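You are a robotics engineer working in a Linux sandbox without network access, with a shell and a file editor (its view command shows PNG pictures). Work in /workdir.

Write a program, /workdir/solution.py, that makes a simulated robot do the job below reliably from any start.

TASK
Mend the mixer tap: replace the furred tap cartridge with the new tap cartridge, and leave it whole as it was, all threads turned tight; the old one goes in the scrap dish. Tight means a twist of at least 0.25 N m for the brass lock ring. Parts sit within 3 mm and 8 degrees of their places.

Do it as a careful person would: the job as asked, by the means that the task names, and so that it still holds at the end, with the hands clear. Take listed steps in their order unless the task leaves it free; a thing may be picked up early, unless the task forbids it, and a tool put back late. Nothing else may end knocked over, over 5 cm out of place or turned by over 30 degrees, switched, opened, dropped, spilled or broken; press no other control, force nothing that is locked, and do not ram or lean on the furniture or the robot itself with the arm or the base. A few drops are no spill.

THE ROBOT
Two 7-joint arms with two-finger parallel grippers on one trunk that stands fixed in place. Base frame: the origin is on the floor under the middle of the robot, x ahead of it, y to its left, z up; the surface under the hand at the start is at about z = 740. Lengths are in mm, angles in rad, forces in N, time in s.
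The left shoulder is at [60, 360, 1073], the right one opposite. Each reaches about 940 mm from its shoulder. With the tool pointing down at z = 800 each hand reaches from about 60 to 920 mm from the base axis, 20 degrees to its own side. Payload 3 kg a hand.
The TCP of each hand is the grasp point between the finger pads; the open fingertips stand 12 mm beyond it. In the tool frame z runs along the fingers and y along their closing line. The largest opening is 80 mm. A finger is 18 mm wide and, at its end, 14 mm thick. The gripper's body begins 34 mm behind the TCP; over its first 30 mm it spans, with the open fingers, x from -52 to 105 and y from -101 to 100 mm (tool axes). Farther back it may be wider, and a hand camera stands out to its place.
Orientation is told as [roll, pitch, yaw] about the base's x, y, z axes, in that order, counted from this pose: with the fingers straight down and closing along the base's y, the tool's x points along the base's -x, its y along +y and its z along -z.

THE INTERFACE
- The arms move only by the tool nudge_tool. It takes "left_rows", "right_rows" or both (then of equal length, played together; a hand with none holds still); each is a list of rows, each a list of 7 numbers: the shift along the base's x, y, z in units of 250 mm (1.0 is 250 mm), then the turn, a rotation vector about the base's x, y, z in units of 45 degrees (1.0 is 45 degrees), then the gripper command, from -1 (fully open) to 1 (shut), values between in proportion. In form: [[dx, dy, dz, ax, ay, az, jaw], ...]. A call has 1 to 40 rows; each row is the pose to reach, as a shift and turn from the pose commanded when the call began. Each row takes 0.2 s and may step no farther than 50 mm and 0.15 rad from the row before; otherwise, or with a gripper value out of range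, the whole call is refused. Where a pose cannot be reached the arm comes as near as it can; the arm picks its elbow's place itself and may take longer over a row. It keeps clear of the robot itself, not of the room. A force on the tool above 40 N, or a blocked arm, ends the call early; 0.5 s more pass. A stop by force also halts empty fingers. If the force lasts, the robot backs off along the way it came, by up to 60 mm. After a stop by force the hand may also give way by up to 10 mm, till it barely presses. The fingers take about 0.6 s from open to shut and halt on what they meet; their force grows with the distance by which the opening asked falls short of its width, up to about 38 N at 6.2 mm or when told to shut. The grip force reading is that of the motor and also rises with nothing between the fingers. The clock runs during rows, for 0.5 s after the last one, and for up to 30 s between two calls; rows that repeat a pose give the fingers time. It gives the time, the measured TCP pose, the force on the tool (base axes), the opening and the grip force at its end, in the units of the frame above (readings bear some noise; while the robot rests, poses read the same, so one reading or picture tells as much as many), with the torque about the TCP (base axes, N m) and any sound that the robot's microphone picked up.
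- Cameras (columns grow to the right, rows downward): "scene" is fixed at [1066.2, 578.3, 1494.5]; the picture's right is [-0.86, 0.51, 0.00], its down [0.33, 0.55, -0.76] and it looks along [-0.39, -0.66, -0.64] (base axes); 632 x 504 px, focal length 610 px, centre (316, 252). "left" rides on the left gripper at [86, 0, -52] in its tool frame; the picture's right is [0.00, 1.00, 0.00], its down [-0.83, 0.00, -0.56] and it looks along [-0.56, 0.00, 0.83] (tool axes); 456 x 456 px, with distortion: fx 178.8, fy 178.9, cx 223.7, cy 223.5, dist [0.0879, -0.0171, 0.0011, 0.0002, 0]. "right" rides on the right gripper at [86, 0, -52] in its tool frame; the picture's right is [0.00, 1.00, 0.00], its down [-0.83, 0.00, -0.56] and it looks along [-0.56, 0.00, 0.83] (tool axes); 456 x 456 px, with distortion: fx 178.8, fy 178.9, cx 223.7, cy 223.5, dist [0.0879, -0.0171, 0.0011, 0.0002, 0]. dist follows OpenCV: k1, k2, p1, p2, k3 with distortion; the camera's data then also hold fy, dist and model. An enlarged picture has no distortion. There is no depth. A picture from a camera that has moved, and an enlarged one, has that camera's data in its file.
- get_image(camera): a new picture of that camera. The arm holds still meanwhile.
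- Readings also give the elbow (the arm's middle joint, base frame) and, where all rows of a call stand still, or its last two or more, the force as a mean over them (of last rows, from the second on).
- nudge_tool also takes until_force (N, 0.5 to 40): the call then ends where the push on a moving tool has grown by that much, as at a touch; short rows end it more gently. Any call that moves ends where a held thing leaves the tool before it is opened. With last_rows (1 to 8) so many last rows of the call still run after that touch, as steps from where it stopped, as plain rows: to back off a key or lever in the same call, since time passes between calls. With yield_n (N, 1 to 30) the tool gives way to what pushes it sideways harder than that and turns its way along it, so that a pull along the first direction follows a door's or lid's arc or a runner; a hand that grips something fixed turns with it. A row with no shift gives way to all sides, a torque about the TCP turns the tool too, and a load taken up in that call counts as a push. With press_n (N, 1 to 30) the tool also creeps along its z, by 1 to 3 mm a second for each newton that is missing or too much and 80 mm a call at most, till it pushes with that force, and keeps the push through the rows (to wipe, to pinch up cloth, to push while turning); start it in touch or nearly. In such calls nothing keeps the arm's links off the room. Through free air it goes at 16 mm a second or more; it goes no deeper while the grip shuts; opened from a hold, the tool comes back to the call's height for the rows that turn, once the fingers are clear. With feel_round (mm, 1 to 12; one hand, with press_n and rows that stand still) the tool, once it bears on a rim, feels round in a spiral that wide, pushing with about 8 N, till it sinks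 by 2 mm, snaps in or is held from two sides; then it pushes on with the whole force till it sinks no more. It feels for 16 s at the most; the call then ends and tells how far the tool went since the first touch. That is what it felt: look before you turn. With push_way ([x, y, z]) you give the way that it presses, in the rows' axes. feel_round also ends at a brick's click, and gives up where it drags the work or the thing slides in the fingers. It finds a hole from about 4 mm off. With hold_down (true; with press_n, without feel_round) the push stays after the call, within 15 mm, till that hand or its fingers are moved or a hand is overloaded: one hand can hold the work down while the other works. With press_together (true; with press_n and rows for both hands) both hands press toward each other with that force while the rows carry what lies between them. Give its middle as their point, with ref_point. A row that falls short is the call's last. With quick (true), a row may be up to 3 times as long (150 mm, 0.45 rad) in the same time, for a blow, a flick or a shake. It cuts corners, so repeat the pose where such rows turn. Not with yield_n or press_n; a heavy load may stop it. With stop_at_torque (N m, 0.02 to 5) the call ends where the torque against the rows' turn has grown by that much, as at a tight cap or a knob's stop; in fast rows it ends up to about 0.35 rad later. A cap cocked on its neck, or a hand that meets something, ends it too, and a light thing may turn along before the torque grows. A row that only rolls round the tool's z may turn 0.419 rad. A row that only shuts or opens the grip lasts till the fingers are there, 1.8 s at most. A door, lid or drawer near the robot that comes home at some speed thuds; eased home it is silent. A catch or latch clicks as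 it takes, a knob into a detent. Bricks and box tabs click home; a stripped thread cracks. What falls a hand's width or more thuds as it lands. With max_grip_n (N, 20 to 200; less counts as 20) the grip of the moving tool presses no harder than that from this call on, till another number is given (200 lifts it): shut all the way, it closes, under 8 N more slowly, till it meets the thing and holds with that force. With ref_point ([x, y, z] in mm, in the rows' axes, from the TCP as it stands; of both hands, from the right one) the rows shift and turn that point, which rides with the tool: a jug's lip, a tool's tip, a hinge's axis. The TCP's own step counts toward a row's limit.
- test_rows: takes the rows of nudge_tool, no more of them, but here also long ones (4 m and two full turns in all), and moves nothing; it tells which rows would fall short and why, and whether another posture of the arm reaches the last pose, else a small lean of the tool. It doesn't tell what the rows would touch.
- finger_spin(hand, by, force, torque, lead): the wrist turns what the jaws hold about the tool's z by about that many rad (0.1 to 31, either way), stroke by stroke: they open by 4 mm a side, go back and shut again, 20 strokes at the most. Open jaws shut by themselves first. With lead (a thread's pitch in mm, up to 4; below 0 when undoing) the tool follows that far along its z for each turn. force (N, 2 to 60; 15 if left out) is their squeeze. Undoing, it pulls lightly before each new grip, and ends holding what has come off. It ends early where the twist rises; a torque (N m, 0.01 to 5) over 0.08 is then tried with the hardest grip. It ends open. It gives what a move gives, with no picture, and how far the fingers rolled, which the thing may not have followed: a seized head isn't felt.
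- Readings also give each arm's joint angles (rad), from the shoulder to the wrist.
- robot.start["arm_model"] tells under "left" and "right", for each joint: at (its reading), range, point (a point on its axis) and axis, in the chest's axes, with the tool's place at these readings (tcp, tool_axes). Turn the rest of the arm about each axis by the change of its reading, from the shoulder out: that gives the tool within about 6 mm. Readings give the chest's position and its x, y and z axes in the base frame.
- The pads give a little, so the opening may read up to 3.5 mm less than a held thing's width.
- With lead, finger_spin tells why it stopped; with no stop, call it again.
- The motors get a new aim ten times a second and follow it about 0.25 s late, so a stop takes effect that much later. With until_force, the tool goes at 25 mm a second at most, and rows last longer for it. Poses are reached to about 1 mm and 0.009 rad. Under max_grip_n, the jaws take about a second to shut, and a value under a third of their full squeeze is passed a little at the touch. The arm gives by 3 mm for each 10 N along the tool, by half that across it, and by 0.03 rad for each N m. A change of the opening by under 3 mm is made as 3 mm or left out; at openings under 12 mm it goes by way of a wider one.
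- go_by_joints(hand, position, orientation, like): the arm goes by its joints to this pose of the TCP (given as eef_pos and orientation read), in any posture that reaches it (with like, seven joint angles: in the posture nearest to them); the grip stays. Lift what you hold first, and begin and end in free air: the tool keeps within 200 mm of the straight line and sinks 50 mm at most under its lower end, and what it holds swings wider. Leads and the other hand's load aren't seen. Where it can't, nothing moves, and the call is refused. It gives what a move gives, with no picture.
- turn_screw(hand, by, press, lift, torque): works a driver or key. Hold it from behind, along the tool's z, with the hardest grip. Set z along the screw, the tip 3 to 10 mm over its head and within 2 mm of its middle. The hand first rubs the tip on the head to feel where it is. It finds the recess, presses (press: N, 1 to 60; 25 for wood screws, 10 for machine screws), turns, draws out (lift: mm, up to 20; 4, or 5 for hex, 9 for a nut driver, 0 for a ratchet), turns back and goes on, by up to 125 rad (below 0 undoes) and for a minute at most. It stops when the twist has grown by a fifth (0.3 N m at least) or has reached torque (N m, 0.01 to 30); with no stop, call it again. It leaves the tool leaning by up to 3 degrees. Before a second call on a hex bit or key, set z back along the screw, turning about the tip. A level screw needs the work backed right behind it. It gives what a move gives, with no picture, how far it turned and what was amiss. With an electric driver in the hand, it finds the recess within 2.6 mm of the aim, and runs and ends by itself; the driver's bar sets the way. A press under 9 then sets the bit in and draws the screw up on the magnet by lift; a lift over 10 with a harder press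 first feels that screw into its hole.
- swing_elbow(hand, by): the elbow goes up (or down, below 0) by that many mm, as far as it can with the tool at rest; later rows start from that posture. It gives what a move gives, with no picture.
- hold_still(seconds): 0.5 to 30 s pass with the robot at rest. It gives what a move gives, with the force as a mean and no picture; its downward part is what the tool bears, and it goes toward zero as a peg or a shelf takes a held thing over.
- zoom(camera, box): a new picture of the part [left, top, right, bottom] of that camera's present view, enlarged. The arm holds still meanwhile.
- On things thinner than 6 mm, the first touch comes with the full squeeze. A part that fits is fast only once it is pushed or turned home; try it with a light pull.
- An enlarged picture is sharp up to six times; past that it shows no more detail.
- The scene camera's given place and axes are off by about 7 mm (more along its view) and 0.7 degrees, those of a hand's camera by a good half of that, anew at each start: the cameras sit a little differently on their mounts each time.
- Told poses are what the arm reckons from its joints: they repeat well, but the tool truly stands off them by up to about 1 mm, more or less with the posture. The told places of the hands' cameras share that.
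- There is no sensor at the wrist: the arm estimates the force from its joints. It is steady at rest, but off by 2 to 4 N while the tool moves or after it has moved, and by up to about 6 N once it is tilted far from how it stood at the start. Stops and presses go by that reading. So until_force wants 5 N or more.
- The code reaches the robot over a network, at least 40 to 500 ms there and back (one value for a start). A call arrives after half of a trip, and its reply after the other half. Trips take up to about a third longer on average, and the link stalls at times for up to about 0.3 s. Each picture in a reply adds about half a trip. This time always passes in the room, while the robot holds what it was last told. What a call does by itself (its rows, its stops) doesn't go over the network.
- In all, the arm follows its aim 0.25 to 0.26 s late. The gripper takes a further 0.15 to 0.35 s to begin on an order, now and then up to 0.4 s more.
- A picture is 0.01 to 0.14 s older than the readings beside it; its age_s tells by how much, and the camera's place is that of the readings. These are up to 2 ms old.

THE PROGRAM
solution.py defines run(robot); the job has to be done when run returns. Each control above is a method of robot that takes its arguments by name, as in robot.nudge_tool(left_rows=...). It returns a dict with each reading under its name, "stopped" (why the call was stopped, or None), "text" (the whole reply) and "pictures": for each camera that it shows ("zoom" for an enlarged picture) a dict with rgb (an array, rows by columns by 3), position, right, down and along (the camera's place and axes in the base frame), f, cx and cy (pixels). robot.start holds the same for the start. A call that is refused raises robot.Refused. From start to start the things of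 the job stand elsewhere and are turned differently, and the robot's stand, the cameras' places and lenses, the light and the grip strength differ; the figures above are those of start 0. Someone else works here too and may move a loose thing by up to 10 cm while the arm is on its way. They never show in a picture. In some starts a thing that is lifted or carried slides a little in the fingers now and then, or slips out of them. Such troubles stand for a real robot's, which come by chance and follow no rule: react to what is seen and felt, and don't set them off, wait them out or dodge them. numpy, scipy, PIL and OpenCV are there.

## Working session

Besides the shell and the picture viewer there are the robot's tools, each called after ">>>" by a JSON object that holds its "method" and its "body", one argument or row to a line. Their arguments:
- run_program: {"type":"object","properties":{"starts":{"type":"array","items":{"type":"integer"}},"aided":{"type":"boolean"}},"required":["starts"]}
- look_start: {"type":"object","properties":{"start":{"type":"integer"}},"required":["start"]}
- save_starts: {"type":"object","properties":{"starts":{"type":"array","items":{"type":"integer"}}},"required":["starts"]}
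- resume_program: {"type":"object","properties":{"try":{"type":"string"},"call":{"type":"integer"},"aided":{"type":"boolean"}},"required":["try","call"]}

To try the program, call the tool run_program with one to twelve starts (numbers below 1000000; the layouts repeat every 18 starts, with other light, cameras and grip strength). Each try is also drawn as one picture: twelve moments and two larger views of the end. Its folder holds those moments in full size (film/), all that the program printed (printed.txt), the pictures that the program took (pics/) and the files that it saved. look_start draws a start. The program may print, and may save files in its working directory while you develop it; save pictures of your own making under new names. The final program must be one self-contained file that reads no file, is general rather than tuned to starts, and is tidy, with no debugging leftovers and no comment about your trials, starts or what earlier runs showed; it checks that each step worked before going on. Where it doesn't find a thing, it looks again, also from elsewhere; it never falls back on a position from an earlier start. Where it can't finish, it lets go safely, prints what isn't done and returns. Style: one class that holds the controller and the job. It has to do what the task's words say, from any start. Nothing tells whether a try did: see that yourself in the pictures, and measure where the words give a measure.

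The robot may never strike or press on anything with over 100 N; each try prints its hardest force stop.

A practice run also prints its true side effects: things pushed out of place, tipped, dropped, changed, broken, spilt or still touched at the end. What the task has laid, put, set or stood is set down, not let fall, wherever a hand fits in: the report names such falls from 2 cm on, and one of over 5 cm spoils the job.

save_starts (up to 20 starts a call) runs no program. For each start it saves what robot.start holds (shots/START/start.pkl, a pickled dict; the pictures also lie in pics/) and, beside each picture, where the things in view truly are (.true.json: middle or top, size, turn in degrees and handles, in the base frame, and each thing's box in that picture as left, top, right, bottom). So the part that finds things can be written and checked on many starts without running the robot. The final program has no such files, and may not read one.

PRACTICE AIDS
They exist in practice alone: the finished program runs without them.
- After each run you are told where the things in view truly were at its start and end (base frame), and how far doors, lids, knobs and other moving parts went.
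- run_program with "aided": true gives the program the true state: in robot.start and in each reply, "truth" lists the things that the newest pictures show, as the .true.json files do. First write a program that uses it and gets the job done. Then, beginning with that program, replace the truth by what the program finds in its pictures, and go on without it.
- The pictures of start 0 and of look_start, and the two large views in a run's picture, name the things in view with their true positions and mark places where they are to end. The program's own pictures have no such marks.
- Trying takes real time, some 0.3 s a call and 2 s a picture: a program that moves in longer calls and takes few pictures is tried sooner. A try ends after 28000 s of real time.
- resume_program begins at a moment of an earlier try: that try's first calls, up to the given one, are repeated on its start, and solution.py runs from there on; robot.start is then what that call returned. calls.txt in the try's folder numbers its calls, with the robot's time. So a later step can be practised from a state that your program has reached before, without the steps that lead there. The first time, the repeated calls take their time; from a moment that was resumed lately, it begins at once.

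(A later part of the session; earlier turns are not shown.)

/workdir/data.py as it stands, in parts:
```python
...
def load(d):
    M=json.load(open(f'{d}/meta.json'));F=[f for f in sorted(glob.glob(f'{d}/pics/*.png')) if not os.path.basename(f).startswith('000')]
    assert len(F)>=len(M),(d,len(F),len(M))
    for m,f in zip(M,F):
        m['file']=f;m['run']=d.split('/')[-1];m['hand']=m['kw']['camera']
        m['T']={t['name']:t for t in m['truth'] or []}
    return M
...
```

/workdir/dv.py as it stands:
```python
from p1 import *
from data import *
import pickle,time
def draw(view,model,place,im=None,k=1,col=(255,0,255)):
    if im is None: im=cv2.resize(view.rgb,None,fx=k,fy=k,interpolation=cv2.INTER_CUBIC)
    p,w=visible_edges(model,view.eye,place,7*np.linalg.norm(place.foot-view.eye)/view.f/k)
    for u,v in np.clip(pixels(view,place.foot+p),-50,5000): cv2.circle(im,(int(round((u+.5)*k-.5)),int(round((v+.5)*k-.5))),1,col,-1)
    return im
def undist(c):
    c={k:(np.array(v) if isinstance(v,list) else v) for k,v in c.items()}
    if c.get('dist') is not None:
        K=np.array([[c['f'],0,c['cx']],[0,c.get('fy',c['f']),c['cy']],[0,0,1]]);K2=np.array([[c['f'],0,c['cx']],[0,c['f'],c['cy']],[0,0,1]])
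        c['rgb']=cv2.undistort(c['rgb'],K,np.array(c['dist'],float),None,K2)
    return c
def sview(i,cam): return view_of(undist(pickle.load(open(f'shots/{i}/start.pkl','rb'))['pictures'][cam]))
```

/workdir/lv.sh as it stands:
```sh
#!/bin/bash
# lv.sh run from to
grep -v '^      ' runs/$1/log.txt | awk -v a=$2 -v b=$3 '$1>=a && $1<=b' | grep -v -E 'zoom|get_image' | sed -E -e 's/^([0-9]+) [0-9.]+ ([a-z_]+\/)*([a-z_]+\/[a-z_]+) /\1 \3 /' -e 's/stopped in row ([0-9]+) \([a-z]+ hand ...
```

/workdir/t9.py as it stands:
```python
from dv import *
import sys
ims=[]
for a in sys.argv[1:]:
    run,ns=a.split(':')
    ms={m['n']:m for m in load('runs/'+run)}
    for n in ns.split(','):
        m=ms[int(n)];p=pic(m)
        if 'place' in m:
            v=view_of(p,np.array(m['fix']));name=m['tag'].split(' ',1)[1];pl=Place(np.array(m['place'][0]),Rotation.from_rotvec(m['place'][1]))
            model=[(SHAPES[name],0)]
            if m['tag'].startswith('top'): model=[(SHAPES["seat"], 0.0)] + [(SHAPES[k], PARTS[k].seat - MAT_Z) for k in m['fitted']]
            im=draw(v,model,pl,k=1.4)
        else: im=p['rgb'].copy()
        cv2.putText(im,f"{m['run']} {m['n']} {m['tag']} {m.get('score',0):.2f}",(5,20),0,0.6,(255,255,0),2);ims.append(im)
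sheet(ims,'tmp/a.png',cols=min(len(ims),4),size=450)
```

>>> {"method": "run_program", "body": {
  "starts": [216,224,228,230,231,233],
  "aided": true
}}

```text
start 216: the program ran to its end; ended at 625 s after 341 calls; force stops 0; side effects: none; picture: runs/028_start216/film.png
truly, at the start (base frame, mm): new tap cartridge middle [690.0, -108.0, 783.0], turned 7.0 degrees; chrome dome middle [774.0, 40.0, 877.0], turned 90.0 degrees; tap lever middle [801.0, 40.0, 910.0], turned 90.0 degrees; mixer scrap top [739.0, 205.0, 756.0], turned 90.0 degrees; mixer tap leaflet middle [548.0, 66.0, 873.0], turned 87.0 degrees; scrap dish middle [739.0, 205.0, 763.0], turned 90.0 degrees; teal t-shirt middle [693.0, -428.0, 776.0], its own corners (two of the hem, then the upper outer ends) [[689.0, -349.0, 745.0], [697.0, -421.0, 745.0], [595.0, -477.0, 745.0], [770.0, -373.0, 745.0]], the middle of its top edge [670.0, -512.0, 749.0], 21% lying open
truly, at the end (base frame, mm): new tap cartridge middle [774.0, 40.0, 880.0], turned -90.0 degrees; chrome dome middle [774.0, 40.0, 877.0], turned 90.0 degrees; tap lever middle [801.0, 40.0, 910.0], turned 90.0 degrees; furred tap cartridge middle [738.0, 205.0, 787.0], turned 89.0 degrees; mixer scrap top [739.0, 205.0, 756.0], turned 90.0 degrees; teal t-shirt middle [693.0, -428.0, 776.0], its own corners (two of the hem, then the upper outer ends) [[689.0, -349.0, 745.0], [697.0, -421.0, 745.0], [595.0, -477.0, 745.0], [770.0, -373.0, 745.0]], the middle of its top edge [670.0, -512.0, 749.0], 21% lying open; ironing tray middle [684.0, -425.0, 755.0], turned 180.0 degrees
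Mishap: the fingers met something at the ring 179 | !! 192 fit/put_on/over_tap/over_block/travel/go/move stopped in row 1 (left hand): the held thing left the tool; the comman | Mishap: the ring slipped out of the fingers 192 | 209 NOTE hand ring 0.18 slide 2.0 tilt 11.5 true 1.1 tilt 12 | Mishap: the ring has slid in the fingers 209 | turned 18.94 | spin 0.017 True | dome pressed -0.1 True | DROP lever 304 [771.2, 226.3, 964.8] | Mishap: the lever slipped out of the fingers 305 | lever pressed 0.3 True | The tap is mended.
time 625.3 calls 341

start 224: the program ran to its end; ended at 957 s after 433 calls; force stops 0; side effects: mixer old was dropped, not set down; picture: runs/028_start224/film.png
truly, at the start (base frame, mm): new tap cartridge middle [708.0, -177.0, 783.0], turned -102.0 degrees; chrome dome middle [624.0, -60.0, 877.0], turned 90.0 degrees; tap lever middle [651.0, -60.0, 910.0], turned 90.0 degrees; mixer scrap top [589.0, 105.0, 756.0], turned 90.0 degrees; mixer tap leaflet middle [402.0, -99.0, 873.0], turned 89.0 degrees; mixer tap body middle [652.0, -60.0, 813.0], turned 90.0 degrees; scrap dish middle [589.0, 105.0, 763.0], turned 90.0 degrees
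truly, at the end (base frame, mm): new tap cartridge middle [708.0, -177.0, 783.0], turned -102.0 degrees; brass lock ring middle [618.0, 204.0, 748.0], turned -30.0 degrees; chrome dome middle [724.0, 133.0, 765.0], turned 0.0 degrees; tap lever middle [727.0, 34.0, 768.0], turned 0.0 degrees; furred tap cartridge middle [580.0, 238.0, 753.0], turned -132.0 degrees; mixer scrap top [589.0, 105.0, 756.0], turned 90.0 degrees; teal t-shirt middle [543.0, -528.0, 776.0], its own corners (two of the hem, then the upper outer ends) [[539.0, -449.0, 745.0], [547.0, -521.0, 745.0], [445.0, -577.0, 745.0], [620.0, -473.0, 745.0]], the middle of its top edge [520.0, -612.0, 749.0], 21% lying open; ironing tray middle [534.0, -525.0, 755.0], turned 180.0 degrees
6 NOTE recognise tap 0.23 [634.9 -55.7 752. ] yaw -0.0 up 1.0 err [10.3  4.3] -0.0 | 9 NOTE block tap 0.15 [634.9 -57.  752. ] yaw -0.1 up 1.0 err [10.3  3. ] -0.1 | DROP dome 72 [726.0, 132.5, 867.1] | Mishap: the dome slipped out of the fingers 73 | DROP old cartridge 129 [602.1, 40.9, 965.3] | Mishap: the old cartridge slipped out of the fingers 130 | Mishap: the fingers missed the old cartridge 190 | Mishap: the fingers missed the old cartridge 249 | Mishap: the fingers missed the old cartridge 307 | Mishap: the fingers missed the old cartridge 367 | Mishap: the fingers missed the old cartridge 428 | Not done: scrapping the old cartridge, fitting the new cartridge, fitting the ring, fitting the dome, fitting the lever
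time 956.6 calls 433

start 228: the program ran to its end; ended at 574 s after 369 calls; force stops 0; side effects: mixer old was dropped, not set down; picture: runs/028_start228/film.png
truly, at the start (base frame, mm): new tap cartridge middle [683.0, -282.0, 783.0], turned -44.0 degrees; chrome dome middle [774.0, -60.0, 877.0], turned 90.0 degrees; tap lever middle [801.0, -60.0, 910.0], turned 90.0 degrees; mixer scrap top [739.0, 105.0, 756.0], turned 90.0 degrees; mixer tap leaflet middle [554.0, -25.0, 873.0], turned 90.0 degrees; teal t-shirt middle [693.0, -528.0, 776.0], its own corners (two of the hem, then the upper outer ends) [[689.0, -449.0, 745.0], [697.0, -521.0, 745.0], [595.0, -577.0, 745.0], [770.0, -473.0, 745.0]], the middle of its top edge [670.0, -612.0, 749.0], 21% lying open; scrap dish middle [739.0, 105.0, 763.0], turned 90.0 degrees
truly, at the end (base frame, mm): new tap cartridge middle [683.0, -282.0, 783.0], turned -44.0 degrees; brass lock ring middle [769.0, -167.0, 760.0], turned -1.0 degrees; chrome dome middle [757.0, -359.0, 753.0], turned 0.0 degrees; tap lever middle [807.0, -228.0, 768.0], turned 90.0 degrees; furred tap cartridge middle [652.0, 123.0, 769.0], turned 76.0 degrees; mixer scrap top [739.0, 105.0, 756.0], turned 90.0 degrees; teal t-shirt middle [693.0, -528.0, 776.0], its own corners (two of the hem, then the upper outer ends) [[689.0, -449.0, 745.0], [697.0, -521.0, 745.0], [595.0, -577.0, 745.0], [770.0, -473.0, 745.0]], the middle of its top edge [670.0, -612.0, 749.0], 21% lying open; ironing tray middle [684.0, -525.0, 755.0], turned 180.0 degrees
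DROP lever 59 [781.6, -227.8, 800.6] | Mishap: the lever slipped out of the fingers 60 | DROP old cartridge 138 [739.2, 106.5, 835.3] | Mishap: the old cartridge slipped out of the fingers 139 | Mishap: the fingers missed the old cartridge 183 | Mishap: the fingers missed the old cartridge 228 | Mishap: the fingers missed the old cartridge 271 | Mishap: the fingers missed the old cartridge 315 | Mishap: the fingers missed the old cartridge 364 | Not done: scrapping the old cartridge, fitting the new cartridge, fitting the ring, fitting the dome, fitting the lever
time 573.7 calls 369

start 230: the program ran to its end; ended at 1288 s after 718 calls; force stops 0; side effects: none; picture: runs/028_start230/film.png
truly, at the start (base frame, mm): new tap cartridge middle [653.0, -169.0, 783.0], turned -85.0 degrees; chrome dome middle [724.0, -60.0, 877.0], turned 90.0 degrees; tap lever middle [751.0, -60.0, 910.0], turned 90.0 degrees; mixer scrap top [689.0, 105.0, 756.0], turned 90.0 degrees; mixer tap leaflet middle [492.0, -85.0, 873.0], turned 87.0 degrees; scrap dish middle [689.0, 105.0, 763.0], turned 90.0 degrees; teal t-shirt middle [643.0, -528.0, 776.0], its own corners (two of the hem, then the upper outer ends) [[639.0, -449.0, 745.0], [647.0, -521.0, 745.0], [545.0, -577.0, 745.0], [720.0, -473.0, 745.0]], the middle of its top edge [620.0, -612.0, 749.0], 21% lying open; mixer tap body middle [751.0, -60.0, 813.0], turned 90.0 degrees; ironing tray middle [634.0, -525.0, 755.0], turned 180.0 degrees
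truly, at the end (base frame, mm): new tap cartridge middle [724.0, -60.0, 880.0], turned 90.0 degrees; brass lock ring middle [724.0, -60.0, 873.0], turned 42.0 degrees; chrome dome middle [746.0, -3.0, 800.0], turned 91.0 degrees; tap lever middle [754.0, 242.0, 756.0], turned -179.0 degrees; furred tap cartridge middle [689.0, 104.0, 787.0], turned 91.0 degrees; mixer scrap top [689.0, 105.0, 756.0], turned 90.0 degrees; teal t-shirt middle [643.0, -528.0, 776.0], its own corners (two of the hem, then the upper outer ends) [[639.0, -449.0, 745.0], [647.0, -521.0, 745.0], [545.0, -577.0, 745.0], [720.0, -473.0, 745.0]], the middle of its top edge [620.0, -612.0, 749.0], 21% lying open; ironing tray middle [634.0, -525.0, 755.0], turned 180.0 degrees
 96 NOTE recognise dome 0.13 [852.2 137.7 775.5] yaw 88.1 up 0.0 err [106.2 141.7] 0.0 | turned 9.62 | spin 0.995 False | turned 17.92 | spin 0.017 True | 259 NOTE recognise dome 0.12 [853.  137.7 775.5] yaw 88.3 up 0.0 err [107.  140.7] 0.0 | 283 NOTE recognise dome 0.12 [852.7 137.6 775.5] yaw 88.3 up 0.0 err [106.7 140.6] 0.0 | 305 NOTE recognise dome 0.13 [852.6 137.8 775.5] yaw 88.6 up 0.0 err [106.6 140.8] 0.0 | 327 NOTE recognise dome 0.13 [853.1 137.9 775.5] yaw 87.8 up 0.0 err [107.1 140.9] 0.0 | 350 NOTE recognise dome 0.12 [853.1 137.7 775.5] yaw 88.1 up 0.0 err [107.1 140.7] 0.0 | Mishap: the dome does not stay in its place 350 | 375 NOTE recognise dome 0.11 [853.2 138.1 775.5] yaw 91.6 up 0.0 err [107.2 141.1] 0.0 | 397 NOTE recognise dome 0.13 [853.1 137.9 775.5] yaw 88.1 up 0.0 err [107.1 140.9] 0.0 | 419 NOTE recognise dome 0.11 [853.2 164.1 775.5] yaw -92.3 up 0.0 err [107.2 167.1] 0.0 | 440 NOTE recognise dome 0.11 [848.5 137.6 775.5] yaw 92.1 up 0.0 err [102.5 140.6] 0.0 | 462 NOTE recognise dome 0.13 [852.8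 138.  775.5] yaw 88.1 up 0.0 err [106.8 141. ] 0.0 | Mishap: the dome does not stay in its place 462 | 487 NOTE recognise dome 0.14 [852.5 138.1 775.5] yaw 88.3 up 0.0 err [106.5 141.1] 0.0 | 509 NOTE recognise dome 0.12 [844.6 138.  775.5] yaw 88.2 up 0.0 err [ 98.6 141. ] 0.0 | 531 NOTE recognise dome 0.13 [852.4 137.9 775.5] yaw 87.9 up 0.0 err [106.4 140.9] 0.0 | 555 NOTE recognise dome 0.13 [852.6 138.5 775.5] yaw 89.7 up 0.0 err [106.6 141.5] 0.0 | 578 NOTE recognise dome 0.12 [842.2 137.8 775.5] yaw 88.1 up 0.0 err [ 96.2 140.8] 0.0 | Mishap: the dome does not stay in its place 578 | 590 NOTE recognise dome 0.10 [652.4 320.1 763.5] yaw 58.0 up 0.0 err [-93.6 323.1] 0.0 | Mishap: there is no room for the hand at the dome 590 | 607 NOTE recognise dome 0.13 [852.7 138.1 775.5] yaw 90.0 up 0.0 err [106.7 141.1] 0.0 | 631 NOTE recognise dome 0.11 [853.4 164.2 775.5] yaw -91.9 up 0.0 err [107.4 167.2] 0.0 | 651 NOTE recognise dome 0.11 [853.1 164.  775.5] yaw -91.9 up 0.0 err [107.1 167. ] 0.0 | 671 NOTE recognise dome 0.12 [853.7 164.4 775.5] yaw -91.9 up 0.0 err [107.7 167.4] 0.0 | 691 NOTE recognise dome 0.13 [853.4 137.9 775.5] yaw 91.8 up 0.0 err [107.4 140.9] 0.0 | 713 NOTE recognise dome 0.22 [597.4  97.1 763.5] yaw 176.7 up 0.0 err [-148.6  100.1] 0.0 | Mishap: the dome does not stay in its place 713 | Mishap: there is no room for the hand at the dome 715 | Not done: fitting the dome, fitting the lever
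time 1287.5 calls 718

start 231: the program ran to its end; ended at 326 s after 225 calls; force stops 0; side effects: none; picture: runs/028_start231/film.png
truly, at the start (base frame, mm): new tap cartridge middle [524.0, -205.0, 783.0], turned 44.0 degrees; chrome dome middle [624.0, -10.0, 877.0], turned 90.0 degrees; tap lever middle [651.0, -10.0, 910.0], turned 90.0 degrees; mixer scrap top [589.0, 155.0, 756.0], turned 90.0 degrees; mixer tap leaflet middle [394.0, -10.0, 873.0], turned 90.0 degrees; scrap dish middle [589.0, 155.0, 763.0], turned 90.0 degrees; mixer tap body middle [652.0, -10.0, 813.0], turned 90.0 degrees; tap mending board middle [659.0, -10.0, 746.0], turned 90.0 degrees; teal t-shirt middle [543.0, -478.0, 776.0], its own corners (two of the hem, then the upper outer ends) [[539.0, -399.0, 745.0], [547.0, -471.0, 745.0], [445.0, -527.0, 745.0], [620.0, -423.0, 745.0]], the middle of its top edge [520.0, -562.0, 749.0], 21% lying open
truly, at the end (base frame, mm): new tap cartridge middle [624.0, -10.0, 880.0], turned -90.0 degrees; brass lock ring middle [734.0, 38.0, 760.0], turned 50.0 degrees; chrome dome middle [724.0, 100.0, 765.0], turned 0.0 degrees; tap lever middle [924.0, 54.0, 752.0], turned 145.0 degrees; furred tap cartridge middle [589.0, 155.0, 787.0], turned 90.0 degrees; mixer scrap top [589.0, 155.0, 756.0], turned 90.0 degrees; teal t-shirt middle [543.0, -478.0, 776.0], its own corners (two of the hem, then the upper outer ends) [[539.0, -399.0, 745.0], [547.0, -471.0, 745.0], [445.0, -527.0, 745.0], [620.0, -423.0, 745.0]], the middle of its top edge [520.0, -562.0, 749.0], 21% lying open; ironing tray middle [534.0, -475.0, 755.0], turned 180.0 degrees
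DROP lever 53 [700.4, 80.3, 964.5] | Mishap: the lever slipped out of the fingers 54 | DROP dome 72 [725.0, 98.0, 800.8] | Mishap: the dome slipped out of the fingers 73 | 78 NOTE recognise dome 0.15 [576.5 -36.6 775.5] yaw 146.1 up 0.0 err [-147.5 -136.6] 0.0 | Mishap: there is no room for the hand at the ring 181 | Mishap: there is no room for the hand at the ring 187 | Mishap: there is no room for the hand at the ring 199 | Mishap: there is no room for the hand at the ring 207 | Mishap: there is no room for the hand at the ring 215 | Mishap: there is no room for the hand at the ring 223 | Not done: fitting the ring, fitting the dome, fitting the lever
time 325.5 calls 225

start 233: the program ran to its end; ended at 569 s after 324 calls; force stops 0; side effects: none; picture: runs/028_start233/film.png
truly, at the start (base frame, mm): new tap cartridge middle [787.0, -139.0, 783.0], turned 71.0 degrees; chrome dome middle [774.0, 40.0, 877.0], turned 90.0 degrees; tap lever middle [801.0, 40.0, 910.0], turned 90.0 degrees; mixer scrap top [739.0, 205.0, 756.0], turned 90.0 degrees; mixer tap leaflet middle [539.0, 25.0, 873.0], turned 92.0 degrees
truly, at the end (base frame, mm): new tap cartridge middle [787.0, -139.0, 783.0], turned 71.0 degrees; brass lock ring middle [774.0, 40.0, 873.0], turned 90.0 degrees; chrome dome middle [774.0, 40.0, 877.0], turned 90.0 degrees; tap lever middle [836.0, 215.0, 768.0], turned 110.0 degrees; furred tap cartridge middle [774.0, 40.0, 880.0], turned 90.0 degrees; mixer scrap top [739.0, 205.0, 756.0], turned 90.0 degrees; teal t-shirt middle [693.0, -428.0, 776.0], its own corners (two of the hem, then the upper outer ends) [[689.0, -349.0, 745.0], [697.0, -421.0, 745.0], [595.0, -477.0, 745.0], [770.0, -373.0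, 745.0]], the middle of its top edge [670.0, -512.0, 749.0], 21% lying open; ironing tray middle [684.0, -425.0, 755.0], turned 180.0 degrees
6 NOTE recognise tap 0.30 [786.2  42.9 752. ] yaw 0.4 up 1.0 err [11.6  2.9] 0.4 | DROP lever 53 [779.0, 274.5, 964.8] | Mishap: the lever slipped out of the fingers 54 | Mishap: the fingers missed the lever 107 | 156 NOTE top tap 0.03 [778.2  39.3 752. ] yaw 0.2 up 1.0 err [ 4.6 -0.7] 0.2 | Mishap: the fingers missed the lever 160 | Mishap: the fingers missed the lever 211 | Mishap: the fingers missed the lever 265 | 316 NOTE height lever 0.03 lift 18.0 turned 14.9 3 3 3 3 3 3 3 3 3 3 3 3 3 3 3 3 true -142.0 110.0 | Mishap: the fingers missed the lever 319 | Not done: taking the lever off, taking the dome off, taking the ring off, scrapping the old cartridge, fitting the new cartridge, fitting the ring, fitting the dome, fitting the lever
time 568.5 calls 324
```

```bash
cd /workdir && for r in 224 228 233; do echo == $r; grep -E "DROP|NOTE recognise" runs/028_start$r/log.txt | sed -n '1,200p' | awk '/DROP/{p=1;c=0} p&&c<9{print;c++}' | cut -c1-150; done
```

```text
== 224
72 DROP (0.15439208717500588, 46.9, 'dome')
78 NOTE recognise dome 0.12 [724.2 133.3 752. ] yaw 29.3 up 1.0 err [0.2 0.3] 0.0
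111 NOTE recognise dish 0.24 [589.2 107.2 752. ] yaw 0.0 up 1.0 err [0.2 2.2] 0.0
112 NOTE recognise new cartridge 0.28 [ 708.1 -176.2  752. ] yaw -12.5 up 1.0 err [0.1 0.8] -0.5
129 DROP (0.15183362914189788, 16.8, 'old cartridge')
135 NOTE recognise old cartridge 0.04 [936.3 -49.5 740. ] yaw -93.1 up 1.0 err [ 356.3 -287.5] -51.1 (old truth)
136 NOTE recognise old cartridge 0.05 [ 767.  -227.4  764.4] yaw -50.7 up -0.0 err [ 187.  -465.4] -8.7 (old truth)
137 NOTE recognise old cartridge 0.04 [ 645.4 -252.8  764.4] yaw -39.2 up 0.0 err [  65.4 -490.8] 2.8 (old truth)
141 NOTE recognise old cartridge 0.07 [791.5 -58.2 764.4] yaw -92.6 up 0.0 err [ 211.5 -296.2] -50.6 (old truth)
142 NOTE recognise old cartridge 0.05 [ 504.6 -217.8  764.4] yaw -94.8 up 0.0 err [ -75.4 -455.8] -52.8 (old truth)
145 NOTE recognise old cartridge 0.05 [530.   93.5 764.4] yaw -95.0 up 0.0 err [ -50.  -144.5] -53.0 (old truth)
148 NOTE recognise old cartridge 0.05 [758.5 140.4 764.4] yaw -129.1 up 0.0 err [178.5 -97.6] -87.1 (old truth)
149 NOTE recognise old cartridge 0.05 [ 731.6 -109.   764.4] yaw -46.3 up 0.0 err [ 151.6 -347. ] -4.3 (old truth)
== 228
59 DROP (0.4503864161945733, 42.3, 'lever')
65 NOTE recognise lever 0.27 [ 780.4 -227.5  752. ] yaw 0.6 up 1.0 err [0.9 0.5] 0.6
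76 NOTE recognise dish 0.25 [739.7 106.8 752. ] yaw -0.1 up 1.0 err [0.7 1.8] -0.1
116 NOTE recognise dish 0.24 [739.8 106.8 752. ] yaw -0.1 up 1.0 err [0.8 1.8] -0.1
137 NOTE recognise dish 0.38 [739.7 106.4 752. ] yaw 0.1 up 1.0 err [0.7 1.4] 0.1
138 DROP (0.43106097794621995, 16.8, 'old cartridge')
144 NOTE recognise old cartridge 0.05 [931.8  28.2 764.4] yaw -133.0 up 0.0 err [279.8 -94.8] 61.0 (old truth)
145 NOTE recognise old cartridge 0.07 [680.6 122.  752.4] yaw -45.5 up 0.0 err [28.6 -1. ] -31.5
146 NOTE recognise old cartridge 0.05 [915.9 168.5 764.4] yaw -89.6 up 0.0 err [263.9  45.5] -75.6 (old truth)
154 NOTE recognise old cartridge 0.05 [717.7  17.8 764.4] yaw -130.9 up 0.0 err [  65.7 -105.2] 63.1 (old truth)
167 NOTE recognise old cartridge 0.05 [710.5  48.6 764.4] yaw 38.8 up 0.0 err [ 58.5 -74.4] 52.8
168 NOTE recognise old cartridge 0.04 [ 875.  -270.7  764.4] yaw 179.1 up 0.0 err [ 223.  -393.7] 13.1 (old truth)
169 NOTE recognise old cartridge 0.07 [ 657.1 -150.3  752.4] yaw -84.9 up 0.0 err [   5.1 -273.3] -70.9 (old truth)
174 NOTE recognise old cartridge 0.06 [ 659.  -190.1  752.4] yaw 135.3 up 0.0 err [   7.  -313.1] -30.7 (old truth)
== 233
53 DROP (0.3979187052565856, 42.3, 'lever')
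59 NOTE recognise lever 0.04 [853.  -23.8 777.7] yaw 165.0 up -1.0 err [  42.  -229.7] 145.0
60 NOTE recognise lever 0.06 [903.2 251.4 777.7] yaw 19.3 up -1.0 err [92.1 45.4] -0.7
64 NOTE recognise lever 0.06 [621.3  18.2 765.7] yaw 92.8 up -1.0 err [-189.8 -187.7] 72.8
65 NOTE recognise lever 0.05 [ 655.5 -154.3  777.7] yaw -93.7 up -1.0 err [-155.6 -360.2] -113.7
70 NOTE recognise lever 0.05 [784.4 138.2 777.7] yaw -93.4 up -1.0 err [-26.7 -67.8] -113.4
71 NOTE recognise lever 0.04 [647.  -16.8 765.7] yaw -75.4 up -1.0 err [-164.1 -222.7] -95.4
74 NOTE recognise lever 0.05 [ 653.7 -165.5  777.7] yaw -93.7 up -1.0 err [-157.4 -371.4] -113.7
77 NOTE recognise lever 0.04 [777.  150.9 777.7] yaw -0.7 up -1.0 err [-34.1 -55. ] -20.7
```

View /workdir/runs/028_start230/film.png

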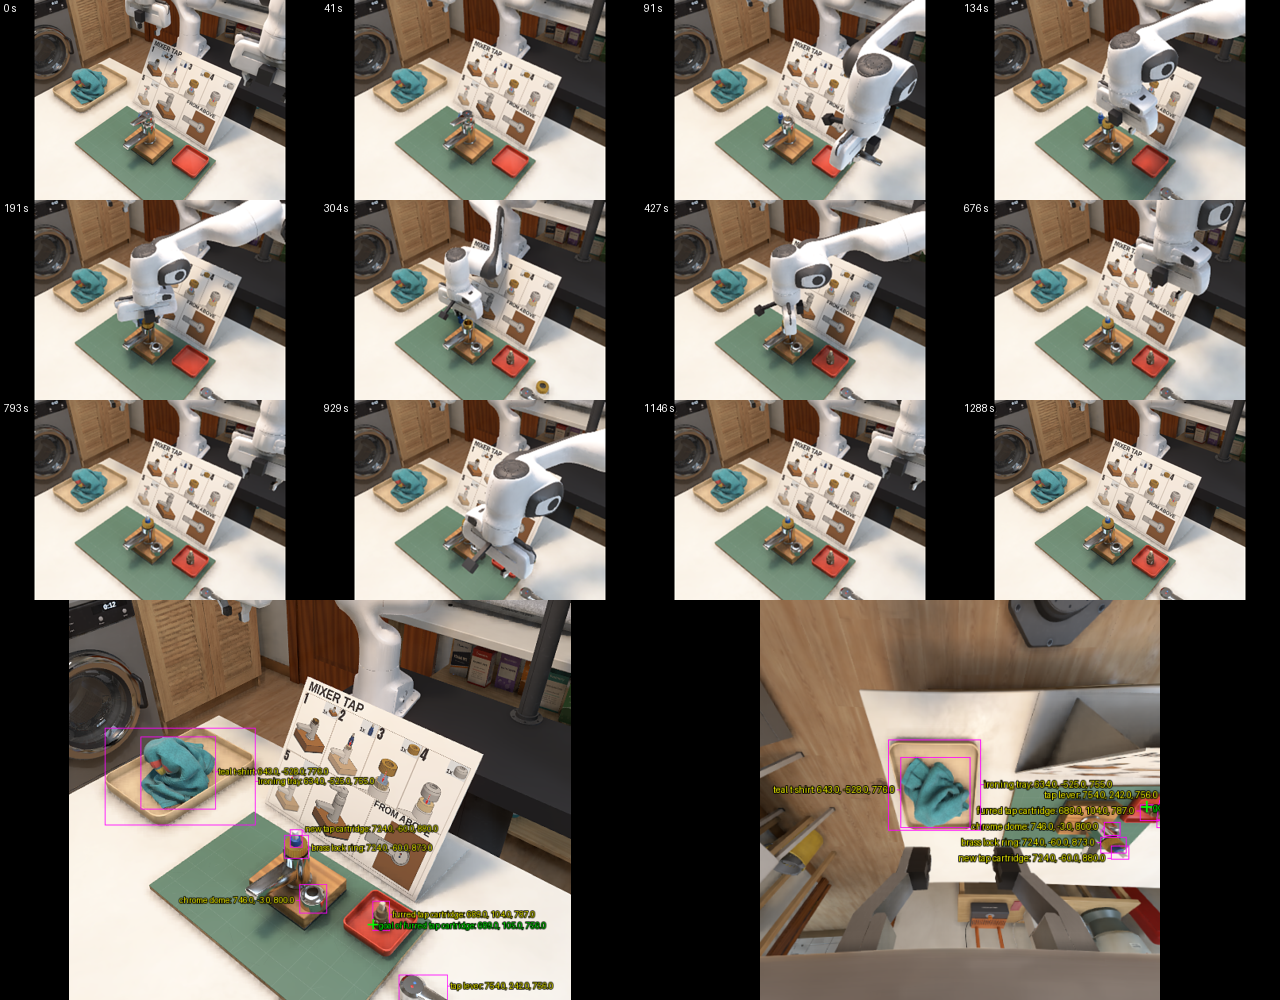

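```bash
cd /workdir && ./lv.sh 028_start230 56 100 260; ls -la --time-style=full-iso runs/028_start2*/printed.txt keep_024.py solution.py
```

```text
56 go/move l 1 [0.0,0.0,34.5] 0.01  -> [724.8,-59.6,965.5] [0.004,0.003,-0.003] F [0.8,-1.0,-1.7] Tz -0.07 w 42.5 g 28.7 el 1184.9 
57 NOTE recognise dish 0.29 [690.3 103.8 752. ] yaw -0.4 up 1.0 err [ 1.3 -1.2] -0.4
58 NOTE recognise new cartridge 0.29 [ 652.6 -168.8  752. ] yaw 4.8 up 1.0 err [-0.4  0.2] -0.2
59 go/move l 12 [30.0,276.0,0.0] 1.57  -> [754.4,215.7,965.0] [0.0,0.007,1.562] F [0.3,-2.3,-1.2] Tz 0.0 w 42.5 g 28.5 el 1288.2 
60 go/move l 5 [0.0,0.0,-176.5] 0.0  -> [754.5,216.5,788.6] [0.0,0.005,1.571] F [0.2,-0.5,-2.6] Tz -0.05 w 42.5 g 28.3 el 1213.0 
61 set_down/lower l 14 [-0.0,-0.0,-41.0] 0.0 {'until_force': 6.0} -> [754.6,216.2,753.7] [0.0,0.005,1.569] F [0.0,-1.6,-0.2] Tz -0.04 w 42.5 g 27.5 el 1191.0 ["STOP14 touch
62 let_go/jaws l 1 [0.0,0.0,0.0] 0.0  -> [754.6,216.2,753.6] [0.0,0.005,1.569] F [-0.3,-1.6,-0.1] Tz -0.01 w 58.3 g 0.1 el 1191.0 
63 set_down/rise l 3 [0.0,0.0,60.0] 0.0  -> [754.8,216.6,813.3] [0.0,0.005,1.571] F [-0.5,0.7,-1.1] Tz 0.02 w 58.3 g 0.0 el 1226.9 
64 go/move l 4 [0.2,1.0,151.3] 0.0  -> [754.3,217.4,964.8] [0.0,0.005,1.571] F [0.3,-0.6,-1.0] Tz -0.1 w 64.4 g 0.1 el 1287.0 
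65 go/move l 12 [-30.2,-277.0,0.0] -1.58  -> [725.1,-59.6,964.6] [0.005,0.003,-0.017] F [0.7,-0.1,-0.9] Tz -0.02 w 64.4 g 0.1 el 1183.1 
66 NOTE block tap 0.30 [725.5 -60.2 752. ] yaw -0.6 up 1.0 err [ 1.9 -0.2] -0.6
67 NOTE top tap 0.16 [724.8 -60.1 752. ] yaw -0.6 up 1.0 err [ 1.2 -0.1] -0.6
68 NOTE height dome 0.18 lift 1.5 turned 0.0 14 17 18 13 12 11 9 9 10 9 8 9 8 7 7 7 true 0.0 90.0
69 close_in/move l 2 [0.2,0.3,-66.5] 0.0  -> [724.9,-59.4,898.4] [0.003,0.004,-0.014] F [1.1,0.1,-0.8] Tz 0.1 w 64.4 g 0.1 el 1169.9 
70 close_in/lower l 8 [-0.0,-0.0,-22.0] 0.0 {'until_force': 6.0} -> [724.8,-59.7,876.5] [0.003,0.004,-0.014] F [-0.9,-1.1,1.3] Tz -0.09 w 64.4 g 0.2 el 1162.2 
71 grip/jaws l 1 [0.0,0.0,0.0] 0.0  -> [724.9,-60.2,876.8] [0.002,0.0,-0.014] F [-0.5,-1.1,1.8] Tz -0.06 w 46.8 g 27.7 el 1162.2 
72 take_off/lift_off l 11 [0.0,0.0,12.0] 0.0  -> [724.7,-59.7,887.4] [0.002,0.0,-0.014] F [-0.3,-1.5,-2.0] Tz -0.16 w 46.8 g 28.1 el 1167.0 ['heard: pop']
73 take_off/lift_off l 9 [0.0,0.0,42.0] 0.0  -> [724.7,-59.6,929.5] [0.002,0.0,-0.014] F [-1.2,-0.8,-0.8] Tz -0.18 w 47.2 g 28.3 el 1181.2 
74 go/move l 1 [0.0,0.0,34.5] 0.01  -> [724.5,-60.0,965.1] [0.002,0.0,-0.005] F [0.2,-1.2,0.1] Tz 0.04 w 47.2 g 28.5 el 1187.1 
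75 NOTE recognise dish 0.29 [690.2 104.  752. ] yaw -0.4 up 1.0 err [ 1.2 -1. ] -0.4
76 NOTE recognise new cartridge 0.29 [ 652.8 -168.7  752. ] yaw 4.8 up 1.0 err [-0.2  0.3] -0.2
77 DROP (0.01072874922504493,46.9,'dome')
78 go/move l 1 [0,0,0] 0.0  -> [763.0,48.6,964.4] [0.004,0.002,-0.005] F [0.9,-0.7,-1.7] Tz -0.1 w 0.0 g 20.3 el 1219.2 
79 let_go/jaws l 1 [0.0,0.0,0.0] 0.0  -> [763.0,48.5,964.6] [0.002,0.002,-0.005] F [1.1,-0.7,-1.7] Tz -0.1 w 40.0 g 0.1 el 1219.2 
80 regroup/rise l 1 [0.0,0.0,0.4] 0.0  -> [763.0,48.4,964.6] [0.002,0.002,-0.005] F [1.0,-0.7,-1.8] Tz -0.1 w 40.0 g 0.0 el 1219.2 
81 regroup/rise r 1 [0.0,0.0,0.0] 0.0  -> [460.1,-468.0,1110.1] [-0.002,-0.001,0.0] F [0.6,0.2,-0.9] Tz 0.32 w 79.9 g 0.0 el 1393.1 
83 NOTE recognise dome 0.07 [ 664.5 -121.6  775.5] yaw -177.6 up 0.0 err [ -81.5 -117.6] 0.0
84 NOTE recognise dome 0.04 [848.8 138.  775.5] yaw 85.3 up 0.0 err [102.8 142. ] 0.0
85 NOTE recognise dome 0.03 [ 858.5 -237.2  775.5] yaw -19.5 up 0.0 err [ 112.5 -233.2] 0.0
86 NOTE recognise dome 0.04 [748.3 138.2 763.5] yaw 1.2 up 0.0 err [  2.3 142.2] 0.0
87 go/move l 3 [-4.2,1.7,115.2] -0.0  -> [758.7,50.5,1080.2] [-0.007,-0.009,-0.007] F [0.0,-1.7,-0.7] Tz -0.13 w 40.0 g 0.1 el 1232.1 
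88 go/move l 6 [-198.8,-50.3,20.0] 0.01  -> [559.7,-0.1,1099.5] [-0.003,0.002,-0.002] F [0.6,-1.1,-1.0] Tz -0.13 w 40.0 g 0.0 el 1368.0 
90 NOTE recognise dome 0.07 [ 564.7 -150.3  763.5] yaw -7.4 up 0.0 err [-181.3 -146.3] 0.0
91 go/move l 6 [0.0,220.0,0.0] -0.0  -> [560.5,219.8,1100.0] [-0.007,0.003,-0.002] F [-1.8,-1.8,-2.5] Tz -0.08 w 40.0 g 0.1 el 1395.8 
93 NOTE recognise dome 0.05 [618.9  77.4 775.5] yaw -11.8 up 0.0 err [-127.1   81.4] 0.0
94 go/move l 4 [130.0,-90.0,0.0] 0.0  -> [690.6,129.2,1100.8] [-0.003,0.007,-0.002] F [-0.4,0.2,-2.3] Tz -0.16 w 40.0 g 0.1 el 1336.0 
96 NOTE recognise dome 0.13 [852.2 137.7 775.5] yaw 88.1 up 0.0 err [106.2 141.7] 0.0
97 go/move l 14 [8.7,-89.8,-9.6] -1.93  -> [698.6,40.3,1090.9] [-0.002,0.002,-1.934] F [-0.3,-0.4,-0.3] Tz 0.02 w 56.2 g 0.0 el 1298.2 
98 go/move l 14 [8.1,-89.0,-10.4] -1.93  -> [706.7,-49.6,1079.8] [-0.002,0.01,2.416] F [1.0,-0.4,-2.3] Tz -0.07 w 56.2 g 0.1 el 1220.9 
99 go/move l 3 [18.0,-11.4,-115.0] 0.0  -> [724.6,-60.7,966.1] [-0.002,0.004,2.421] F [0.0,-1.7,-1.5] Tz -0.08 w 56.2 g 0.0 el 1178.9 
100 NOTE block tap 0.17 [724.9 -59.9 752. ] yaw -0.7 up 1.0 err [1.3 0.1] -0.7
-rw-r--r-- 1 agent agent 68282 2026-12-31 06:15:51.047193176 +0000 keep_024.py
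-rw-r--r-- 1 agent agent   551 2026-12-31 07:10:14.653088850 +0000 runs/028_start216/printed.txt
-rw-r--r-- 1 agent agent   753 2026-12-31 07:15:40.137100746 +0000 runs/028_start224/printed.txt
-rw-r--r-- 1 agent agent   591 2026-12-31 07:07:00.761081763 +0000 runs/028_start228/printed.txt
-rw-r--r-- 1 agent agent  2584 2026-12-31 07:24:19.429119725 +0000 runs/028_start230/printed.txt
-rw-r--r-- 1 agent agent   684 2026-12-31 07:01:45.961070257 +0000 runs/028_start231/printed.txt
-rw-r--r-- 1 agent agent   771 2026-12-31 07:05:42.773078913 +0000 runs/028_start233/printed.txt
-rw-r--r-- 1 agent agent 69794 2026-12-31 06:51:31.561047801 +0000 solution.py
```

```bash
cd /workdir && ./lv.sh 028_start216 168 212 240
```

```text
168 go/move l 4 [0.0,0.0,-153.5] 0.0  -> [780.2,508.3,811.9] [-0.007,-0.002,1.572] F [0.9,-0.2,0.4] Tz -0.01 w 56.4 g 0.1 el 1201.0 
169 NOTE recognise ring 0.02 [799.  510.1 760.3] yaw 177.4 up 0.0 err [ 25.  470.1] 0.0 (old truth)
171 NOTE recognise ring 0.37 [876.9 491.2 740. ] yaw 0.6 up 1.0 err [-1.1  0.2] 0.0
172 go/move l 4 [-0.8,0.2,153.5] 0.0  -> [779.8,508.5,965.3] [-0.005,-0.002,1.572] F [0.8,1.4,0.0] Tz 0.06 w 56.4 g 0.1 el 1264.0 
173 go/move l 3 [96.7,-17.1,0.0] -0.0  -> [877.0,490.9,965.0] [-0.178,-0.031,1.576] F [0.0,0.3,-0.6] Tz -0.05 w 56.4 g 0.1 el 1171.0 
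174 go/move l 4 [0.0,0.0,-153.5] -0.0  -> [876.7,491.4,811.6] [-0.174,-0.03,1.576] F [0.7,-1.1,0.0] Tz 0.03 w 56.4 g 0.1 el 1101.1 
175 NOTE recognise ring 0.39 [877.3 491.1 740. ] yaw -1.6 up 1.0 err [-0.7  0.1] 0.0
176 go/move l 1 [0.4,-0.2,0.0] -0.0  -> [876.7,491.3,811.8] [-0.174,-0.03,1.576] F [0.9,0.7,0.1] Tz -0.01 w 56.4 g 0.1 el 1101.1 
177 close_in/move l 1 [0.0,0.0,-36.0] -0.0  -> [876.6,491.3,775.8] [-0.199,-0.033,1.576] F [0.3,0.8,-0.2] Tz -0.02 w 56.4 g 0.1 el 1082.0 
178 close_in/lower l 8 [-0.0,-0.0,-22.0] 0.0 {'until_force': 6.0} -> [877.0,490.6,760.3] [-0.197,-0.033,1.576] F [2.0,0.6,-0.3] Tz -0.05 w 56.4 g 0.1 el 1065.9 ["STOP8 touch
179 close_in/lower l 3 [-0.0,-0.0,-6.8] 0.0 {'until_force': 6.0} -> [876.9,490.7,760.2] [-0.197,-0.035,1.576] F [1.2,0.8,-1.1] Tz -0.1 w 56.4 g 0.1 el 1065.9 ["STOP3 touch
180 regroup/rise l 9 [0.0,0.0,204.8] 0.0  -> [877.0,491.0,965.0] [-0.199,-0.035,1.576] F [0.2,2.0,0.8] Tz 0.01 w 56.4 g 0.1 el 1179.1 
181 regroup/rise r 1 [0.0,0.0,0.0] 0.0  -> [459.8,-467.7,1109.9] [0.002,-0.005,0.0] F [0.9,-0.7,0.4] Tz 0.16 w 39.8 g 0.0 el 1375.1 
183 NOTE recognise ring 0.28 [877.4 491.2 740. ] yaw 4.1 up 1.0 err [-0.6  0.2] 0.0
184 go/move l 11 [0.1,0.1,0.0] -1.47  -> [877.1,491.2,964.8] [0.011,-0.183,0.068] F [0.4,0.7,0.8] Tz -0.02 w 56.4 g 0.1 el 1173.0 
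185 go/move l 4 [0.0,0.0,-153.5] 0.0  -> [877.0,491.2,811.8] [0.01,-0.183,0.07] F [0.7,1.1,-1.0] Tz -0.04 w 56.4 g 0.0 el 1105.0 
186 NOTE recognise ring 0.39 [877.2 491.1 740. ] yaw -1.8 up 1.0 err [-0.8  0.1] 0.0
187 go/move l 1 [-0.2,-0.1,0.0] -0.0  -> [876.9,491.2,811.8] [0.01,-0.183,0.07] F [0.4,1.7,-0.3] Tz -0.03 w 56.4 g 0.0 el 1105.0 
188 close_in/move l 1 [0.0,0.0,-36.0] 0.0  -> [877.2,491.2,775.7] [0.019,-0.203,0.068] F [-1.0,1.0,-2.2] Tz -0.06 w 56.4 g 0.0 el 1083.0 
189 close_in/lower l 8 [-0.0,-0.0,-22.0] 0.0 {'until_force': 6.0} -> [876.9,491.1,754.2] [0.017,-0.203,0.068] F [-0.1,0.8,1.1] Tz -0.01 w 56.4 g 0.0 el 1061.9 ["STOP8 touch
190 grip/jaws l 1 [0.0,0.0,0.0] 0.0  -> [876.8,491.1,754.2] [0.017,-0.203,0.068] F [0.1,0.9,0.6] Tz -0.04 w 40.0 g 35.4 el 1061.9 
191 pick_up/rise l 3 [0.0,0.0,40.0] 0.0  -> [876.8,491.2,793.9] [0.017,-0.203,0.068] F [0.2,0.9,-0.3] Tz 0.01 w 40.5 g 0.0 el 1099.0 
192 go/move l 5 [-0.4,0.1,170.8] -0.0  -> [876.6,491.2,801.6] [0.017,-0.201,0.068] F [1.4,0.3,-2.0] Tz 0.04 w 0.0 g 26.3 el 1105.0 ['STOP1 the held thing left the tool; the commanded pose is now the measured one']
193 let_go/jaws l 1 [0.0,0.0,0.0] 0.0  -> [876.9,491.2,802.1] [0.017,-0.203,0.068] F [0.5,-0.5,-0.6] Tz 0.08 w 40.0 g 0.1 el 1105.0 
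194 regroup/rise l 7 [0.0,0.0,162.9] 0.0  -> [876.5,491.6,965.0] [0.017,-0.203,0.068] F [-0.1,1.3,-0.7] Tz 0.03 w 40.0 g 0.1 el 1182.1 
195 regroup/rise r 1 [0.0,0.0,0.0] 0.0  -> [459.7,-467.7,1109.9] [0.002,-0.005,0.0] F [0.7,-0.9,-0.1] Tz 0.06 w 39.8 g 0.2 el 1375.1 
197 NOTE recognise ring 0.32 [877.4 490.4 740. ] yaw 3.9 up 1.0 err [-0.6  0.4] 0.0
198 go/move l 4 [0.8,-0.8,-153.0] -0.0  -> [877.5,490.3,811.5] [0.016,-0.183,0.07] F [1.7,1.1,0.5] Tz 0.04 w 56.0 g 0.1 el 1103.9 
199 NOTE recognise ring 0.40 [877.9 490.3 740. ] yaw 2.7 up 1.0 err [-0.1  0.3] 0.0
200 go/move l 1 [0.5,-0.1,0.0] -0.0  -> [877.4,490.3,811.8] [0.016,-0.183,0.07] F [1.6,0.6,0.7] Tz 0.04 w 56.0 g 0.0 el 1105.0 
201 close_in/move l 1 [0.0,0.0,-36.0] -0.0  -> [877.9,490.4,775.4] [0.019,-0.209,0.068] F [1.4,1.8,0.9] Tz 0.01 w 56.0 g 0.0 el 1084.0 
202 close_in/lower l 8 [-0.0,-0.0,-22.0] 0.0 {'until_force': 6.0} -> [878.1,490.2,754.1] [0.018,-0.209,0.068] F [-1.1,1.6,0.8] Tz -0.01 w 56.0 g 0.0 el 1062.0 
203 grip/jaws l 1 [0.0,0.0,0.0] 0.0  -> [878.0,490.2,754.0] [0.016,-0.209,0.07] F [-0.9,1.7,-0.3] Tz -0.01 w 39.8 g 36.1 el 1063.0 
204 pick_up/rise l 3 [0.0,0.0,40.0] 0.0  -> [877.4,490.3,793.0] [0.016,-0.208,0.07] F [1.1,0.7,-1.2] Tz -0.08 w 39.8 g 36.2 el 1100.0 
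205 go/move l 5 [-0.5,0.0,171.5] 0.0  -> [877.2,490.4,964.8] [0.017,-0.183,0.07] F [0.3,1.4,-0.2] Tz -0.08 w 39.8 g 36.3 el 1172.1 
206 go/move l 12 [-103.4,-451.2,0.0] -0.08  -> [774.1,39.5,966.1] [0.0,-0.003,-0.005] F [0.1,1.3,0.2] Tz -0.02 w 39.8 g 35.9 el 1197.1 
207 NOTE block tap 0.36 [774.8  40.3 752. ] yaw -0.4 up 1.0 err [1.2 0.3] -0.4
208 NOTE top tap 0.22 [774.1  40.6 752. ] yaw -0.4 up 1.0 err [0.5 0.6] -0.4
209 NOTE hand ring 0.18 slide 2.0 tilt 11.5 true 1.1 tilt 12
210 regroup/rise r 1 [0.0,0.0,0.0] 0.0  -> [459.9,-467.2,1109.9] [0.002,-0.005,0.0] F [1.2,-0.2,0.0] Tz 0.15 w 39.8 g 0.1 el 1375.1 
211 regroup/rise l 1 [0.0,0.0,0.0] 0.0  -> [773.6,39.1,965.3] [-0.004,0.0,-0.005] F [2.4,0.0,0.0] Tz 0.05 w 39.8 g 35.8 el 1197.1 
212 go/move l 1 [0.1,1.6,0.0] 0.0  -> [774.3,40.4,965.1] [-0.004,0.0,-0.005] F [1.1,-0.6,0.0] Tz 0.05 w 39.8 g 36.3 el 1195.9 
```

```bash
cd /workdir && grep -E "zoom" runs/028_start233/log.txt | awk '$1>54 && $1<80{print $1,$2}' | tr '\n' ';' | sed 's/take_off\/locate\///g'; echo; grep -E "zoom" runs/028_start224/log.txt | awk '$1>130 && $1<160{print $1,$2}' | tr '\n' ';'| sed 's/scrap\/locate\///g'; echo;  grep -E "zoom" runs/028_start228/log.txt | awk '$1>139 && $1<170{print $1,$2}' | tr '\n' ';'| sed 's/scrap\/locate\///g'; echo; python3 - <<'EOF'
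import json
for r,nm in (('233','tap lever'),('224','furred tap cartridge'),('228','furred tap cartridge'),('230','chrome dome'),('231','tap lever')):
    ms=json.load(open(f'/workdir/runs/028_start{r}/meta.json'))
    t=[x for m in ms for x in (m['truth'] or []) if x['name']==nm]
    print(r,t[-1])
EOF
cat data.py
```

```text
58 find/spot;59 find/spot/recognise;60 find/spot/recognise;63 find/spot;64 find/spot/recognise;65 find/spot/recognise;67 find/spot;69 find/spot;70 find/spot/recognise;71 find/spot/recognise;73 find/spot;74 find/spot/recognise;76 find/spot;77 find/spot/recognise;79 find/spot;
134 find/spot;135 find/spot/recognise;136 find/spot/recognise;137 find/spot/recognise;140 find/spot;141 find/spot/recognise;142 find/spot/recognise;144 find/spot;145 find/spot/recognise;147 find/spot;148 find/spot/recognise;149 find/spot/recognise;150 find/spot/recognise;152 find/spot;153 find/spot/recognise;155 find/spot;156 find/spot/recognise;157 find/spot/recognise;159 find/spot;
143 find/spot;144 find/spot/recognise;145 find/spot/recognise;146 find/spot/recognise;149 find/spot;151 find/spot;153 find/spot;154 find/spot/recognise;156 find/spot;158 find/spot;160 find/spot;162 find/spot;164 find/spot;166 find/spot;167 find/spot/recognise;168 find/spot/recognise;169 find/spot/recognise;
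233 {'name': 'tap lever', 'centre': [836.0, 215.0, 768.0], 'size': [43.0, 96.0, 32.0], 'yaw': 110.0, 'tilt': 0, 'foot_top_z': [752.0, 784.0]}
224 {'name': 'furred tap cartridge', 'centre': [580.0, 238.0, 753.0], 'size': [29.0, 25.0, 62.0], 'yaw': -132.0, 'tilt': 90, 'foot_top_z': [733.0, 772.0]}
228 {'name': 'furred tap cartridge', 'centre': [652.0, 123.0, 769.0], 'size': [29.0, 25.0, 62.0], 'yaw': 76.0, 'tilt': 152, 'foot_top_z': [735.0, 803.0]}
230 {'name': 'chrome dome', 'centre': [746.0, -3.0, 800.0], 'size': [47.0, 47.0, 27.0], 'yaw': 91.0, 'tilt': 0, 'foot_top_z': [787.0, 814.0]}
231 {'name': 'tap lever', 'centre': [924.0, 54.0, 752.0], 'size': [43.0, 96.0, 32.0], 'yaw': 145.0, 'tilt': 176, 'foot_top_z': [733.0, 772.0]}
import json,glob,os,numpy as np,cv2
def load(d):
    M=json.load(open(f'{d}/meta.json'));F=[f for f in sorted(glob.glob(f'{d}/pics/*.png')) if not os.path.basename(f).startswith('000')]
    assert len(F)>=len(M),(d,len(F),len(M))
    for m,f in zip(M,F):
        m['file']=f;m['run']=d.split('/')[-1];m['hand']=m['kw']['camera']
        m['T']={t['name']:t for t in m['truth'] or []}
    return M
def pic(m):
    c=json.load(open(m['file'][:-3]+'json'));c={k:(np.array(v) if isinstance(v,list) else v) for k,v in c.items()}
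    c['rgb']=cv2.imread(m['file'])[...,::-1].copy();return c
def every(pat='runs/01[78]_start*'):
    return [m for d in sorted(glob.glob(pat)) for m in load(d)]
def sheet(ims,out,cols=6,size=300):
    ims=[cv2.resize(i,(size,size),interpolation=cv2.INTER_AREA) for i in ims]
    while len(ims)%cols: ims.append(np.zeros_like(ims[0]))
    cv2.imwrite(out,np.vstack([np.hstack(ims[i:i+cols]) for i in range(0,len(ims),cols)])[...,::-1])
```

```bash
cd /workdir && python3 t9.py 028_start233:58,60,63,67 028_start224:134,144,147,152 028_start228:143,145,153,166
```

```text
(no output)
```

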